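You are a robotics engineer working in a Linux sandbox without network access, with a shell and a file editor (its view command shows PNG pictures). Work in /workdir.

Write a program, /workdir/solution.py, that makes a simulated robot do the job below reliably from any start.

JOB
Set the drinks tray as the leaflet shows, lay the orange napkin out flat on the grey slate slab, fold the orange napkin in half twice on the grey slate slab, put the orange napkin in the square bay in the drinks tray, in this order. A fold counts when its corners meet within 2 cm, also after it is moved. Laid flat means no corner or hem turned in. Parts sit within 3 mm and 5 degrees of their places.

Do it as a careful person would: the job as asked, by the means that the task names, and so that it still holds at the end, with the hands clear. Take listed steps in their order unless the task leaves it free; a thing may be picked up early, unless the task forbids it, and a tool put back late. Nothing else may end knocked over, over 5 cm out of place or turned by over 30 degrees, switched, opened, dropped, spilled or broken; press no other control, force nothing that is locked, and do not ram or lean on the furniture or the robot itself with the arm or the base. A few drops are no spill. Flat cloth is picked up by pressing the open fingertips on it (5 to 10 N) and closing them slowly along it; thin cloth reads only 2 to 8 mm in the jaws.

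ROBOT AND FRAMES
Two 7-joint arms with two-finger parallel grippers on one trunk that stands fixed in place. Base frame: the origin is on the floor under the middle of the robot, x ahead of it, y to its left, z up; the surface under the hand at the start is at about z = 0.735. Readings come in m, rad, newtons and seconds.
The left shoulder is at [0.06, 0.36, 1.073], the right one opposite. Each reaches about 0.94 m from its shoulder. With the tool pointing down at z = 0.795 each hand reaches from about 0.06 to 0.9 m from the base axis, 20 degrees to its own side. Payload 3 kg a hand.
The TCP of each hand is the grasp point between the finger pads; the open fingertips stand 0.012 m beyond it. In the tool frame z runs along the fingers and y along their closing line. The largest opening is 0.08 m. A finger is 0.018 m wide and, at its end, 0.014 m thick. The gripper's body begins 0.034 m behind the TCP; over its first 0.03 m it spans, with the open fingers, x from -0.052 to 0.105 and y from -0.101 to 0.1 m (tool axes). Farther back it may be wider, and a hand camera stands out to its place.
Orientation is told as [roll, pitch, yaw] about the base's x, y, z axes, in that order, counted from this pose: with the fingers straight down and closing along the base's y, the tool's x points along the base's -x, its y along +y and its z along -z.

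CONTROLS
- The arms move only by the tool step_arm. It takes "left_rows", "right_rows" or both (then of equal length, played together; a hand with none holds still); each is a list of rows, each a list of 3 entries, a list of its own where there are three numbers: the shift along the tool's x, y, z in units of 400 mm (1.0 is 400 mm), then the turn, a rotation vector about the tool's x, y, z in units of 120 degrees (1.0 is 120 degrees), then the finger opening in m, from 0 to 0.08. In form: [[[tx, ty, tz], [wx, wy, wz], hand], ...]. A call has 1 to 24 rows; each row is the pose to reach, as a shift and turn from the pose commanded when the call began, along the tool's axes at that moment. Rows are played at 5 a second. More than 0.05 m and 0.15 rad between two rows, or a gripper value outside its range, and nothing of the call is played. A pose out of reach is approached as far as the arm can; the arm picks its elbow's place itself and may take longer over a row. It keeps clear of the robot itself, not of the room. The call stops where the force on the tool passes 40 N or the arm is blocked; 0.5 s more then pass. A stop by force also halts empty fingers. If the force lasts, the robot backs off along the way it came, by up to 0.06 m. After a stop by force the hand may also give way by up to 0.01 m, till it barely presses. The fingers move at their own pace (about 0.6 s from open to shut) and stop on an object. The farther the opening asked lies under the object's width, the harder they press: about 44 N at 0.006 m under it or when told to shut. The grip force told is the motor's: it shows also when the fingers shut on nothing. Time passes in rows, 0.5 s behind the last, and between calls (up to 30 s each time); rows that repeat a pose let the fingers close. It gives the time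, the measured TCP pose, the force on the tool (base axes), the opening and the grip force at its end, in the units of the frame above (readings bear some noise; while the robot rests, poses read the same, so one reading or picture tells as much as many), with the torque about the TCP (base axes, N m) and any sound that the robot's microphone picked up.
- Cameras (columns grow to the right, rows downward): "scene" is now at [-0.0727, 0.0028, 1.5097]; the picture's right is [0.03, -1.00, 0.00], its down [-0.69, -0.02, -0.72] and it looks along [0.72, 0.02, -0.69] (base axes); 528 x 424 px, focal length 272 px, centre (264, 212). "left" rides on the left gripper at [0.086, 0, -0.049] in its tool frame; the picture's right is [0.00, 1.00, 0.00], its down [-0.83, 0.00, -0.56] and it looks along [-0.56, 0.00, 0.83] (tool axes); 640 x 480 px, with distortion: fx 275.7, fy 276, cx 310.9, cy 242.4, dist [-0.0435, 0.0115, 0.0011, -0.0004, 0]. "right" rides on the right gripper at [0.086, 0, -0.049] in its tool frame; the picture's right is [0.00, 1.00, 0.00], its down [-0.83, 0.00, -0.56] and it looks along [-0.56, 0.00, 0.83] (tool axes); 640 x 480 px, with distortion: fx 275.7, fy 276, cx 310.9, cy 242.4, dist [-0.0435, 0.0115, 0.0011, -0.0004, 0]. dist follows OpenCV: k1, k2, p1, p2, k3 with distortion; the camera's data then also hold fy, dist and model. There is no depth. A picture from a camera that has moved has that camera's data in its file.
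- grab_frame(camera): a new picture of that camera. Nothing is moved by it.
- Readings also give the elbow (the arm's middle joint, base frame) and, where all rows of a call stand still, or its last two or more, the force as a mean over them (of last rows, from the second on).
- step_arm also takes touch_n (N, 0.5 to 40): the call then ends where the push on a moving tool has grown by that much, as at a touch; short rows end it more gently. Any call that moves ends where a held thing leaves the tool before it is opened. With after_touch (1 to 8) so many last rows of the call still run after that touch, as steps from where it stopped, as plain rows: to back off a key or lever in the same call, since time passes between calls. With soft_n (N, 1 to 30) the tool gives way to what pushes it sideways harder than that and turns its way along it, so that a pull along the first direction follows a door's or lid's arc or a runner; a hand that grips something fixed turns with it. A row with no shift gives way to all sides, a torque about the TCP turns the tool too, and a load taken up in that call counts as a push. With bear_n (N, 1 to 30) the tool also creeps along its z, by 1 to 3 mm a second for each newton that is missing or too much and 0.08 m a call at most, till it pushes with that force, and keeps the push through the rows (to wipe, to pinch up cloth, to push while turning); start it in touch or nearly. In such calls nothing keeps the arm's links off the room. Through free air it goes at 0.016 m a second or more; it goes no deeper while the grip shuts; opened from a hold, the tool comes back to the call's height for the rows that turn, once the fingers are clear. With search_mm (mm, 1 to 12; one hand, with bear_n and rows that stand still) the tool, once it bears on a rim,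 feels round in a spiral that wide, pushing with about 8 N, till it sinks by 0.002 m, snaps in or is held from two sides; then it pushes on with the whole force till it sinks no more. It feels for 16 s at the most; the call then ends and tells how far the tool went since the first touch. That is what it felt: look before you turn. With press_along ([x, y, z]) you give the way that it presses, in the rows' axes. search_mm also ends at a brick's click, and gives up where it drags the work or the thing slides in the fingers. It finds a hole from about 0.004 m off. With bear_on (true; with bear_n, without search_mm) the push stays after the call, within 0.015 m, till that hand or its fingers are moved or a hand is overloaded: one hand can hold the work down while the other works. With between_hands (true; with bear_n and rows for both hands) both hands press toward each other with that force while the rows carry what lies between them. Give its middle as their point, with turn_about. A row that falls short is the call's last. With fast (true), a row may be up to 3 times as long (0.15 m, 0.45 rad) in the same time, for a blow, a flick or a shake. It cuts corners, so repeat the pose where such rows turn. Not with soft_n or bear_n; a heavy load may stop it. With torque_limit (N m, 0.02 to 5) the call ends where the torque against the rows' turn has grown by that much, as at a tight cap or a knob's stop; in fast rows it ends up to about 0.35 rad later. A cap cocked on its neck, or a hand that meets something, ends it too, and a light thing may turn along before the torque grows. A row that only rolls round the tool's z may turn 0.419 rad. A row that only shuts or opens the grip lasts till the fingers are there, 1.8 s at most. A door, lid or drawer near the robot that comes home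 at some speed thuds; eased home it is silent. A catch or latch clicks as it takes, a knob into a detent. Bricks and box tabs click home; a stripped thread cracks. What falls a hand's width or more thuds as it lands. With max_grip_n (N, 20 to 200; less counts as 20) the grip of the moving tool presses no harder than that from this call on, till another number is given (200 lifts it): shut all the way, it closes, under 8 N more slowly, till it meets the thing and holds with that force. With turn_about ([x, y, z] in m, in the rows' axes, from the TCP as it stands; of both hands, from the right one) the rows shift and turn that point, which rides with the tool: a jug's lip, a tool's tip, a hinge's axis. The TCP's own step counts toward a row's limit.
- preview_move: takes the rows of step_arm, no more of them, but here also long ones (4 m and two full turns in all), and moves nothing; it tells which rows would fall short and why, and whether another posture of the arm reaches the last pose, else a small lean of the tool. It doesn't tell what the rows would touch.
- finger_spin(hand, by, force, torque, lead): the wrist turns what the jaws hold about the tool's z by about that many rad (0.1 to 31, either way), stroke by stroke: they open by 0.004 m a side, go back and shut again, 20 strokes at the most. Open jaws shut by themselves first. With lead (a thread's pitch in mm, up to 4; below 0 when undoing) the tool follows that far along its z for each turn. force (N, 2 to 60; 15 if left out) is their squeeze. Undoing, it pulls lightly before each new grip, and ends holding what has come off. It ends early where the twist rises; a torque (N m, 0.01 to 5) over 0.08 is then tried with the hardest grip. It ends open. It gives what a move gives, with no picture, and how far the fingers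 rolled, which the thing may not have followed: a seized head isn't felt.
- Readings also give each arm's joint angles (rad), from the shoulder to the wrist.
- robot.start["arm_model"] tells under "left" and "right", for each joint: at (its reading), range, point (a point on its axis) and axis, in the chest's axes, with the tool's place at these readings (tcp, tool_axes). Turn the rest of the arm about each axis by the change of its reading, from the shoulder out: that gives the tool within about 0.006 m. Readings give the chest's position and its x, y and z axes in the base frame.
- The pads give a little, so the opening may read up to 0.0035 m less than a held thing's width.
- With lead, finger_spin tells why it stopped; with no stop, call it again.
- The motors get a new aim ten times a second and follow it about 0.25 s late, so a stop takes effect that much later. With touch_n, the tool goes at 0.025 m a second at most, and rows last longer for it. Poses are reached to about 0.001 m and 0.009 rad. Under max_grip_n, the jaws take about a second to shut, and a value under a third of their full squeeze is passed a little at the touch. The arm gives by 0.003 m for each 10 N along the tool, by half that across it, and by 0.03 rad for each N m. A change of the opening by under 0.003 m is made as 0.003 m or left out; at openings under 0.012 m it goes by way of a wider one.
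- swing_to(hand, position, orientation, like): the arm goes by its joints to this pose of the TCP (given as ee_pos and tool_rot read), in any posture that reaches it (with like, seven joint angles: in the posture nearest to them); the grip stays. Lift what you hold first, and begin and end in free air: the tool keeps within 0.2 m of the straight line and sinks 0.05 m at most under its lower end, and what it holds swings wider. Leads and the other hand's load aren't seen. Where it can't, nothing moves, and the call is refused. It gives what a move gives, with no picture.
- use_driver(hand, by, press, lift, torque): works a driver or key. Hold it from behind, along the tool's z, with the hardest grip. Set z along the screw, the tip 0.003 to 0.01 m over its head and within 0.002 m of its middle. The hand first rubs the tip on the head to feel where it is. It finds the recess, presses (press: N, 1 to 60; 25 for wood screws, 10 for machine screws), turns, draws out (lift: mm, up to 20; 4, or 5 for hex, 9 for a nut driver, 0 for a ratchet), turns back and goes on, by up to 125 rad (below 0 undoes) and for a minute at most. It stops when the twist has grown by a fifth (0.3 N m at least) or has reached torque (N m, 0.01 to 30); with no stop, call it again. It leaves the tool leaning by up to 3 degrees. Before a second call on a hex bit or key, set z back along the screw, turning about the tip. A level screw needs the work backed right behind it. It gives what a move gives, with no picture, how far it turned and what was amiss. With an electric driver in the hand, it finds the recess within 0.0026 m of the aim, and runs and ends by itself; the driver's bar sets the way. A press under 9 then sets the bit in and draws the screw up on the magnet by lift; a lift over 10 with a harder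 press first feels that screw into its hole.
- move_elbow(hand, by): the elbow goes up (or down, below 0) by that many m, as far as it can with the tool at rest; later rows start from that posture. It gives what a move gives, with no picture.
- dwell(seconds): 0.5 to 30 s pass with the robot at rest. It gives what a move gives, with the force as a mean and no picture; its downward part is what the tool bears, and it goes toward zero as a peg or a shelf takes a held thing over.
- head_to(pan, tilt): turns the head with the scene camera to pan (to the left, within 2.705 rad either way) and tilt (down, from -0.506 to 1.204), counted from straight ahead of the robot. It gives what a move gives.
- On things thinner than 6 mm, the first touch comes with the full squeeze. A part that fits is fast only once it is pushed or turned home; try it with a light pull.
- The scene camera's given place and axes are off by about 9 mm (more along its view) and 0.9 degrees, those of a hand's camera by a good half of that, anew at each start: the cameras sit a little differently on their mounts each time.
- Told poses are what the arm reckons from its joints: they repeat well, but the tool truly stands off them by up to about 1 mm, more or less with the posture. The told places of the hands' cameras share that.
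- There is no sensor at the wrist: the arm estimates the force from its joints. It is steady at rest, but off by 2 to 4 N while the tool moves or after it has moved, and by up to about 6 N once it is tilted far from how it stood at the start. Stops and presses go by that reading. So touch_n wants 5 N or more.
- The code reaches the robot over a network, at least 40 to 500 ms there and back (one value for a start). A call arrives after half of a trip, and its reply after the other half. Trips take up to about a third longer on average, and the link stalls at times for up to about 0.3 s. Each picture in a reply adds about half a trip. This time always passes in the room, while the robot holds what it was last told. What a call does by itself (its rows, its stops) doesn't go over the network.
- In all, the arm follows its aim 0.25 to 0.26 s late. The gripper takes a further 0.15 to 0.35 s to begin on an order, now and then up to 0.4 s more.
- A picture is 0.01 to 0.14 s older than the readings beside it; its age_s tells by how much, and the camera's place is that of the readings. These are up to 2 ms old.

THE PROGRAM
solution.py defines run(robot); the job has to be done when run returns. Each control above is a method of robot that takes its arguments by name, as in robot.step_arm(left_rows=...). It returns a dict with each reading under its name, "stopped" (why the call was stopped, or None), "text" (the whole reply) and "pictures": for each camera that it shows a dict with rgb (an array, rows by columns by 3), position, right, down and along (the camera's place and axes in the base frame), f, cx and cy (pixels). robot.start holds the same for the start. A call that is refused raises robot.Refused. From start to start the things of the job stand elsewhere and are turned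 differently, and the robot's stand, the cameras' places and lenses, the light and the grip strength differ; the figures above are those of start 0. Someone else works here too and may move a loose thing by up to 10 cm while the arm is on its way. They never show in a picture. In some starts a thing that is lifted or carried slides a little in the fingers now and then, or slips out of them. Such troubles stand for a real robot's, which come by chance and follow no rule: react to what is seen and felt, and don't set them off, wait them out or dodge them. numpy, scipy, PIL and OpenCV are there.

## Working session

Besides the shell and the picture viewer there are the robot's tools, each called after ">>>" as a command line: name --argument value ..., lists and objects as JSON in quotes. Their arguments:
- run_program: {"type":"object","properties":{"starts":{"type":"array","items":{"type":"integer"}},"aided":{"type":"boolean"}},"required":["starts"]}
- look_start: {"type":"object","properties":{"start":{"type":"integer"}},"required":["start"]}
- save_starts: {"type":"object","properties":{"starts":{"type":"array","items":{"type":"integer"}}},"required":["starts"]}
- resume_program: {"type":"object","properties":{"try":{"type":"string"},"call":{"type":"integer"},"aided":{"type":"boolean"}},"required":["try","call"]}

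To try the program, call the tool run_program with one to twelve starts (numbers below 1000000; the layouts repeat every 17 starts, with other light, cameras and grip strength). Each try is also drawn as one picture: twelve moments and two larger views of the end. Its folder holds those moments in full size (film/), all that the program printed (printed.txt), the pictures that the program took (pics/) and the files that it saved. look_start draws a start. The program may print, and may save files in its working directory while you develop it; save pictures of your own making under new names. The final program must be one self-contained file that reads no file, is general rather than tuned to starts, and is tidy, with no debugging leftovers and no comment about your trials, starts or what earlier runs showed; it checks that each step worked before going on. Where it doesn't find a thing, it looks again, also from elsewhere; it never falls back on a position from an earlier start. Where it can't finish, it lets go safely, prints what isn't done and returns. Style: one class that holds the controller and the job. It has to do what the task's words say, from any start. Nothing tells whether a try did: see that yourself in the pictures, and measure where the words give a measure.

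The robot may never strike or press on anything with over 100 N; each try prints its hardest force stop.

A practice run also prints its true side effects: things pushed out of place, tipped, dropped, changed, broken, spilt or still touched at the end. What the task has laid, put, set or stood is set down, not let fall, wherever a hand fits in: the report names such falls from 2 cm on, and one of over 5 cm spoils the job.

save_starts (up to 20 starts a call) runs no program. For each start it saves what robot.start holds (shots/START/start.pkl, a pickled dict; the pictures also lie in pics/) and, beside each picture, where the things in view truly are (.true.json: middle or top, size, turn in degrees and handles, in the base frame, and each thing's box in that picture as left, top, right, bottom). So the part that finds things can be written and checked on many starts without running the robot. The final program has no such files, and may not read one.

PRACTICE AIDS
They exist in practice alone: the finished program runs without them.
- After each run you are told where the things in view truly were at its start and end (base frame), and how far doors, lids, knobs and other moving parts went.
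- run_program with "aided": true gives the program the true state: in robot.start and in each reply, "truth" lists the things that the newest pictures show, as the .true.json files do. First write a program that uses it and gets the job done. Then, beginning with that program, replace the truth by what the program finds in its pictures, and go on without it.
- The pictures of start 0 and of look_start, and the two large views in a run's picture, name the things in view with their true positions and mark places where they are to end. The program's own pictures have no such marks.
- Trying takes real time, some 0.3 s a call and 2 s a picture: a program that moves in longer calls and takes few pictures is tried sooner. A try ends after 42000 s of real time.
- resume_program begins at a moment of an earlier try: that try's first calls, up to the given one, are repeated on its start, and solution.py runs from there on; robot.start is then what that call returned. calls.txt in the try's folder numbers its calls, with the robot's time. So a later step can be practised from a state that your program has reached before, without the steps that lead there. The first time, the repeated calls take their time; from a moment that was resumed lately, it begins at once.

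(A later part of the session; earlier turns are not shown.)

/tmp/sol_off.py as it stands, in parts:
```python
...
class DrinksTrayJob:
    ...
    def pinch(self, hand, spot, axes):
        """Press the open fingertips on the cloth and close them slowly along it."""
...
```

```bash
cd /workdir
for r in 65 66 67 70 80 81; do echo "== $r"; awk '/^DO fold/{on=1} on' runs/037_start$r/log.txt | grep -E "^(C |REL (down|shut))" | sed -E 's/, /,/g; s/ top.*gaps//' | awk '/^REL/{printf "%s ", $0; r=1; next} {if(r)print ""; r=0; print}' | sed 's/REL //g' | cut -c1-200; done
```

```text
== 65
C 129 [[757,189,1],[493,186,3],[505,451,-13],[756,454,1]] [251 264 265 266 364 375]
shut left 2.0 [[15,0,16]] shut right 1.7 [[1,0,22]] down left 1.7 [[15,1,17],[8,30,-8]] down right 1.7 [[11,27,-4],[2,1,22]] 
C 134 [[680,189,1],[683,190,1],[674,450,17],[684,453,1]] [  3  19 261 262 263 264]
C 135 [[828,375,1],[827,378,1],[565,375,16],[563,385,1]] [  3  18 262 263 264 265]
C 136 [[823,317,1],[821,320,1],[563,310,16],[560,320,1]] [  4  18 259 261 261 263]
C 137 [[760,321,1],[758,323,1],[496,311,14],[493,319,-2]] [  3  18 263 265 265 267]
shut left 2.6 [[-8,0,22],[7,0,21]] shut right 2.3 [] down left 2.3 [[11,36,-8],[14,37,-8],[-8,0,22],[7,0,21]] down right 2.3 [] 
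C 142 [[692,319,1],[692,322,2],[692,310,3],[683,320,10]] [ 3  9 12 12 13 15]
C 143 [[564,259,1],[563,256,2],[565,268,3],[572,258,10]] [ 3  9 12 12 12 14]
C 144 [[496,253,-3],[496,250,-3],[496,262,-1],[503,253,9]] [ 3  9 12 14 14 15]
shut left 4.6 [[-40,-11,14],[-43,-11,16],[-34,-8,17],[-42,1,14]] 
C bay [[717,-43,9],[715,-46,10],[714,-35,10],[722,-42,20]] [ 4  9 11 12 13 15]
== 66
C 116 [[756,184,1],[493,182,0],[500,441,-11],[757,443,1]] [257 259 259 263 363 371]
shut left 1.9 [[10,0,19]] shut right 1.9 [[-1,0,21]] down left 1.9 [[11,0,18],[11,28,-8]] down right 1.9 [[8,24,-5],[-1,0,20]] 
C 121 [[677,191,1],[679,191,5],[677,451,10],[683,451,1]] [  4  11 260 260 260 260]
C 122 [[821,370,1],[821,372,5],[561,375,10],[561,381,1]] [  4  11 260 260 260 260]
C 123 [[818,308,1],[818,310,5],[561,308,10],[560,314,1]] [  4  11 257 257 258 258]
C 124 [[754,315,1],[754,317,5],[492,304,9],[492,309,-4]] [  4  14 262 262 262 262]
shut left 2.2 [[-8,0,23],[3,0,21]] shut right 2.5 [] down left 2.2 [[11,34,-8],[15,35,-4],[-8,0,23],[3,0,21]] down right 2.2 [] 
C 129 [[690,312,1],[692,317,2],[696,308,7],[692,308,11]] [ 5  6  9 11 11 13]
C 130 [[567,257,1],[565,252,1],[562,261,6],[566,260,10]] [ 5  6  8 10 11 12]
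C 131 [[498,247,-2],[496,243,-1],[493,250,4],[496,250,9]] [ 5  6  8  9 12 12]
shut left 4.7 [[-39,-9,11],[-41,-12,12],[-36,-5,18],[-36,0,18]] 
C bay [[709,-65,9],[706,-70,9],[703,-61,14],[709,-62,17]] [ 6  7  9  9 11 12]
== 67
C 166 [[494,436,-4],[503,200,8],[764,185,5],[756,444,2]] [236 259 261 262 352 369]
shut left 1.9 [[6,0,23]] shut right 2.5 [[2,1,12]] down left 1.9 [[5,0,23],[8,22,-6]] down right 1.9 [[2,1,12],[13,31,-2]] 
C 171 [[691,410,6],[669,175,2],[680,164,3],[684,422,1]] [ 15  16 236 246 247 258]
C 172 [[591,401,6],[812,316,2],[829,321,3],[579,397,1]] [ 14  18 237 247 251 261]
C 173 [[570,318,6],[804,307,2],[818,317,3],[559,311,1]] [ 14  17 234 245 248 259]
C 174 [[498,322,5],[737,323,2],[751,333,3],[488,314,-5]] [ 16  17 239 249 253 264]
shut left 3.1 [[13,0,17],[3,0,26]] shut right 2.5 [] down left 2.2 [[12,0,17],[5,10,-9],[14,24,-8],[2,0,27]] down right 2.2 [] 
C 179 [[676,333,10],[660,327,2],[674,336,3],[683,323,11]] [ 8 12 17 18 19 25]
C 180 [[571,257,10],[587,262,2],[572,254,2],[565,267,10]] [ 9 12 17 17 19 24]
C 181 [[498,253,9],[515,258,2],[500,250,2],[491,262,9]] [ 8 11 17 17 19 25]
shut left 5.0 [[-41,-1,19],[-37,-3,-1],[-43,-9,12],[-31,-1,27]] 
C bay [[715,-39,17],[730,-33,10],[717,-40,10],[711,-32,16]] [ 7  8 12 15 18 20]
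== 70
C 119 [[757,141,1],[501,133,-11],[497,398,-8],[758,399,1]] [256 258 261 265 366 370]
shut left 2.3 [[13,-1,16]] shut right 1.7 [[1,0,20]] down left 1.7 [[13,0,17],[10,32,-8]] down right 1.7 [[8,24,-6],[0,0,20]] 
C 124 [[675,138,1],[674,136,12],[680,401,6],[688,398,1]] [ 10  11 260 263 263 265]
C 125 [[822,322,1],[823,322,12],[559,322,6],[562,331,1]] [ 11  11 260 261 263 264]
C 126 [[820,262,1],[821,262,11],[559,254,6],[562,263,1]] [ 10  11 258 259 261 262]
C 127 [[760,260,1],[760,259,11],[494,253,5],[497,262,-2]] [ 10  12 263 263 266 266]
shut left 3.6 [[1,0,20],[9,-1,15]] shut right 4.2 [] down left 2.3 [[8,24,-9],[12,23,-5],[1,0,18],[9,-1,15]] down right 2.3 [] 
C 132 [[679,277,1],[679,279,8],[686,270,6],[681,273,7]] [ 6  6  7  7 11 12]
C 133 [[565,197,1],[565,194,8],[560,204,6],[564,201,7]] [ 5  7  7  8 10 11]
C 134 [[498,198,-5],[497,195,7],[492,206,5],[496,202,6]] [ 6  7 12 12 12 14]
shut right 4.9 [[38,-13,13],[41,-7,18],[33,-2,22],[36,-1,20]] 
C bay [[691,-276,9],[688,-278,17],[684,-267,16],[693,-273,17]] [ 7  9  9 11 12 13]
== 80
C 116 [[756,109,1],[490,102,1],[496,361,-10],[753,366,1]] [257 257 259 266 362 373]
shut left 2.1 [[7,-1,21]] shut right 1.8 [[-5,0,22]] down left 2.1 [[8,-1,22],[9,30,-8]] down right 1.8 [[7,30,-6],[-4,0,22]] 
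C 121 [[681,112,1],[683,114,1],[677,367,9],[678,371,1]] [  3   9 253 255 257 259]
C 122 [[821,294,1],[820,296,1],[568,301,9],[564,304,1]] [  2   9 252 253 256 257]
C 123 [[819,230,1],[817,232,1],[567,233,10],[563,236,1]] [  3  10 250 252 254 256]
C 124 [[755,238,1],[753,240,1],[502,233,10],[495,234,-1]] [  3  13 251 253 258 260]
shut left 3.1 [[13,-1,13],[10,-1,18]] shut right 2.6 [] down left 2.3 [[15,21,-12],[7,34,-11],[12,0,13],[10,0,18]] down right 2.1 [] 
C 129 [[673,241,1],[688,234,1],[680,236,5],[682,236,6]] [ 2  8  9  9 11 17]
C 130 [[576,162,1],[562,170,1],[570,166,4],[568,167,5]] [ 2  8  8  9 10 16]
C 131 [[508,161,1],[495,168,-4],[501,164,4],[500,165,5]] [ 2  8 10 11 11 16]
shut left 3.4 [[-45,-9,1],[-35,-11,18],[-43,-3,12],[-41,-1,16]] 
C bay [[696,-102,9],[680,-93,9],[692,-100,12],[691,-99,14]] [ 2  5  8 13 14 18]
== 81
C 119 [[755,119,1],[497,115,-11],[494,378,-1],[756,381,1]] [258 262 262 263 368 371]
shut left 1.9 [[6,0,23]] shut right 1.9 [[1,1,22]] down left 1.9 [[6,0,22],[7,25,-8]] down right 1.9 [[9,20,-5],[1,0,21]] 
C 124 [[676,120,1],[680,119,11],[678,382,2],[679,382,1]] [  1  11 262 262 263 263]
C 125 [[824,303,1],[825,307,11],[563,315,2],[563,317,1]] [  2  11 261 261 262 262]
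C 126 [[820,240,1],[821,244,11],[560,242,2],[560,244,1]] [  2  11 260 260 261 261]
C 127 [[756,247,1],[757,251,11],[493,245,-2],[492,246,-3]] [  2  11 263 264 264 265]
shut left 3.1 [[6,0,19],[8,-1,19]] shut right 2.4 [] down left 2.4 [[0,26,-9],[20,14,-3],[7,0,19],[9,0,18]] down right 2.2 [] 
C 132 [[676,251,1],[662,268,10],[675,258,4],[674,257,5]] [ 2  7  8 17 17 24]
C 133 [[567,194,1],[579,174,10],[567,184,4],[571,183,5]] [ 4 10 12 13 17 25]
C 134 [[495,193,-3],[506,172,10],[493,184,4],[497,182,5]] [ 5 12 14 14 19 27]
shut right 5.0 [[22,-8,16],[41,-7,11],[34,1,20],[34,2,18]] 
C bay [[729,-243,9],[736,-264,17],[730,-255,15],[735,-257,15]] [ 5  7 11 13 16 24]
```

```bash
cd /workdir && cat dev/pv.py dev/zc.py dev/crop.py; ls runs/037_start81/*.pkl | sed -n '127,140p'; ls runs/037_start80/*.pkl | sed -n '124,130p'; python3 dev/crop.py 3 0.9 0 0 640 480 runs/037_start81/12[89]*.pkl runs/037_start81/13[01]*.pkl runs/037_start80/12[68]*.pkl
```

```text
# pv.py cols mm/px files: sharpened plan views round the napkin with true corners
exec(open('/workdir/dev/off.py').read())
ims=[]
for f in sys.argv[3:]:
    j,v=full(f); T=truth([v],'napkin')[0]; C=np.array(T['corners']+T['own_corners']); m=float(sys.argv[2])/1000
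    P=j.grid(C[:,:2].min(0)-0.025,C[:,:2].max(0)+0.025,m)[::-1,::-1]; c=j.plan_view(v,at(P,C[:,2].min()+0.002))[0]
    im=label(c+1.2*(c-cv2.GaussianBlur(c,(0,0),3)),f.split('/')[-2].replace('start','')+'/'+os.path.basename(f)[:3])
    for q in T['own_corners']: cv2.circle(im,tuple(((P[0,0]-q[:2])/m)[::-1].round().astype(int).tolist()),2,(0,0,255),-1)
    ims.append(im)
save(ims,int(sys.argv[1]))
# zc.py cols half_px scale x y files : zoom on the true corner nearest (x,y)
exec(open('/workdir/dev/off.py').read())
ims=[]; r=int(sys.argv[2]); k=float(sys.argv[3])
for f in sys.argv[6:]:
    j,v=full(f); C=np.array(truth([v],'napkin')[0]['own_corners']); q=np.array(sys.argv[4:6],float)
    if not q.any(): q=v.tool[0][:2]
    c=C[length(C[:,:2]-q).argmin()]; u,w=j.project(v,c).round().astype(int)+200
    c=cv2.resize(np.pad(v.raw,((200,200),(200,200),(0,0)))[w-r:w+r,u-r:u+r],None,fx=k,fy=k,interpolation=cv2.INTER_CUBIC).astype(float)
    im=label((c+0.8*(c-cv2.GaussianBlur(c,(0,0),6)))*1.2,f[-14:]); cv2.circle(im,(int(r*k),)*2,2,(0,0,255),-1); ims.append(im)
save(ims,int(sys.argv[1]))
# usage: crop.py cols scale x0 y0 x1 y1 files...
exec(open('/workdir/dev/off.py').read())
c,sc=int(sys.argv[1]),float(sys.argv[2]); x0,y0,x1,y1=map(int,sys.argv[3:7])
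save([label(cv2.resize(pickle.load(open(f,'rb'))['pic']['rgb'][y0:y1,x0:x1],None,fx=sc,fy=sc,interpolation=cv2.INTER_CUBIC if sc>1 else cv2.INTER_AREA),f.split('start')[1][:-4]) for f in sys.argv[7:]],c)
runs/037_start81/127top.pkl
runs/037_start81/128study.pkl
runs/037_start81/129mid.pkl
runs/037_start81/130mid.pkl
runs/037_start81/131study.pkl
runs/037_start81/132top.pkl
runs/037_start81/133top.pkl
runs/037_start81/134top.pkl
runs/037_start81/135study.pkl
runs/037_start81/136study.pkl
runs/037_start81/137study.pkl
runs/037_start81/138study.pkl
runs/037_start81/139study.pkl
runs/037_start81/140study.pkl
runs/037_start80/124top.pkl
runs/037_start80/125study.pkl
runs/037_start80/126mid.pkl
runs/037_start80/127mid.pkl
runs/037_start80/128study.pkl
runs/037_start80/129top.pkl
runs/037_start80/130top.pkl
```

View /workdir/v/a.png

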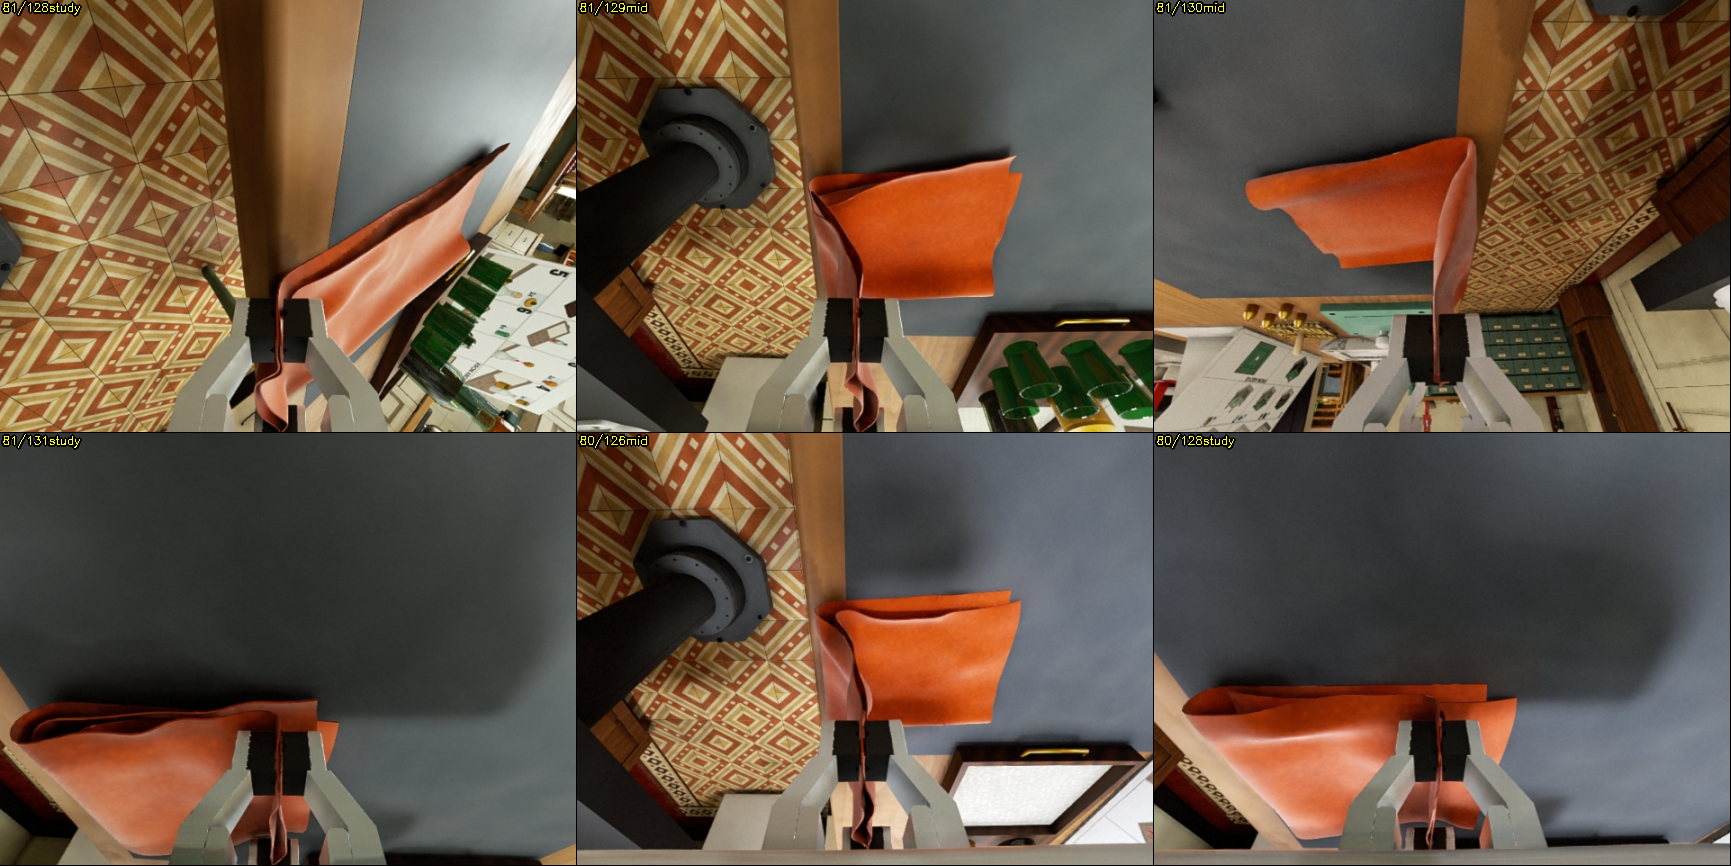

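```bash
cd /workdir; for r in 035_start51 035_start60 037_start65 037_start66 037_start67 037_start70 037_start80 037_start81; do echo "== $r"; tac runs/$r/log.txt | awk '/^DO stow/{on=1} on; /^DO fold/&&on{exit}' | tac | grep -E "^(SHOT|REL shut left)" | sed -E 's/, /,/g; s/ sides.*//; s/SHOT ([0-9]+) ([a-z]+) [0-9.]+ open [0-9.]+ top [0-9.]+/\1/' | sed -n '1p;3,4p;6,7p' | cut -c1-200; done
```

```text
== 035_start51
196 [[496,344,-1],[760,336,5],[763,324,17],[510,317,17]]
REL shut left 2.9 [[9,0,16],[-20,5,6]]
198 [[549,338,119],[671,341,5],[671,331,18],[552,309,107]]
200 [[660,339,26],[678,340,3],[678,341,8],[664,311,15]]
201 [[687,334,11],[677,340,4],[678,338,12],[674,308,3]]
== 035_start60
121 [[498,341,1],[757,335,17],[759,334,9],[499,342,-2]]
REL shut left 2.9 [[15,1,17],[16,-1,15]]
123 [[548,336,117],[669,328,16],[673,326,8],[547,336,116]]
125 [[656,331,27],[680,332,5],[682,327,2],[656,332,26]]
126 [[683,331,8],[680,332,7],[682,327,3],[682,332,9]]
== 037_start65
137 [[760,321,1],[758,323,1],[496,311,14],[493,319,-2]]
REL shut left 2.6 [[-8,0,22],[7,0,21]]
139 [[675,315,1],[673,318,1],[551,299,123],[551,313,123]]
141 [[692,319,1],[693,322,1],[657,299,31],[656,314,30]]
142 [[692,319,1],[692,322,2],[692,310,3],[683,320,10]]
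== 037_start66
124 [[754,315,1],[754,317,5],[492,304,9],[492,309,-4]]
REL shut left 2.2 [[-8,0,23],[3,0,21]]
126 [[675,305,1],[672,308,5],[551,292,125],[551,303,123]]
128 [[690,311,1],[691,315,5],[657,292,32],[656,303,30]]
129 [[690,312,1],[692,317,2],[696,308,7],[692,308,11]]
== 037_start67
174 [[498,322,5],[737,323,2],[751,333,3],[488,314,-5]]
REL shut left 3.1 [[13,0,17],[3,0,26]]
176 [[552,318,120],[649,325,2],[664,335,3],[552,308,130]]
178 [[650,334,27],[660,327,1],[673,337,2],[650,324,37]]
179 [[676,333,10],[660,327,2],[674,336,3],[683,323,11]]
== 037_start70
127 [[760,260,1],[760,259,11],[494,253,5],[497,262,-2]]
REL shut left 3.6 [[1,0,20],[9,-1,15]]
129 [[673,273,1],[672,272,12],[550,250,120],[550,258,117]]
131 [[681,272,1],[680,276,5],[658,263,28],[657,271,25]]
132 [[679,277,1],[679,279,8],[686,270,6],[681,273,7]]
== 037_start80
124 [[755,238,1],[753,240,1],[502,233,10],[495,234,-1]]
REL shut left 3.1 [[13,-1,13],[10,-1,18]]
126 [[658,241,1],[667,234,1],[550,229,114],[549,227,119]]
128 [[673,241,0],[687,234,1],[652,238,25],[652,236,30]]
129 [[673,241,1],[688,234,1],[680,236,5],[682,236,6]]
== 037_start81
127 [[756,247,1],[757,251,11],[493,245,-2],[492,246,-3]]
REL shut left 3.1 [[6,0,19],[8,-1,19]]
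129 [[667,251,1],[652,268,10],[552,241,118],[552,243,118]]
131 [[675,252,1],[661,271,7],[649,256,29],[648,258,28]]
132 [[676,251,1],[662,268,10],[675,258,4],[674,257,5]]
```

```bash
cd /workdir
python3 dev/pv.py 4 0.75 runs/037_start67/138top.pkl runs/037_start67/171top.pkl runs/037_start68/096top.pkl runs/037_start68/151top.pkl runs/037_start74/122top.pkl runs/037_start81/124top.pkl runs/037_start65/134top.pkl runs/037_start80/121top.pkl; grep -E "^SHOT (91|96|101) " runs/037_start68/log.txt;  grep -E "^SHOT (138) " runs/037_start67/log.txt; grep -E "^SHOT (122) " runs/037_start74/log.txt
```

```text
SHOT 91 top 698.8 open 0.96 top 0.743 [[832, 222, 1], [570, 211, 3], [569, 474, 1], [815, 471, 1]] sides [250. 262. 263. 246.]
SHOT 96 top 783.9 open 0.98 top 0.743 [[833, 220, 1], [572, 218, 5], [573, 479, 1], [820, 470, 1]] sides [250. 261. 261. 247.]
SHOT 101 top 873.2 open 0.98 top 0.743 [[831, 221, 1], [569, 210, 5], [561, 473, 1], [809, 472, 1]] sides [252. 262. 263. 248.]
SHOT 138 top 1012.0 open 0.95 top 0.749 [[577, 435, 9], [573, 194, 13], [833, 179, 5], [837, 436, 2]] sides [260. 241. 261. 257.]
SHOT 122 top 1327.8 open 0.96 top 0.747 [[572, 525, 3], [838, 523, 5], [821, 268, 5], [571, 269, 1]] sides [256. 266. 256. 250.]
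```

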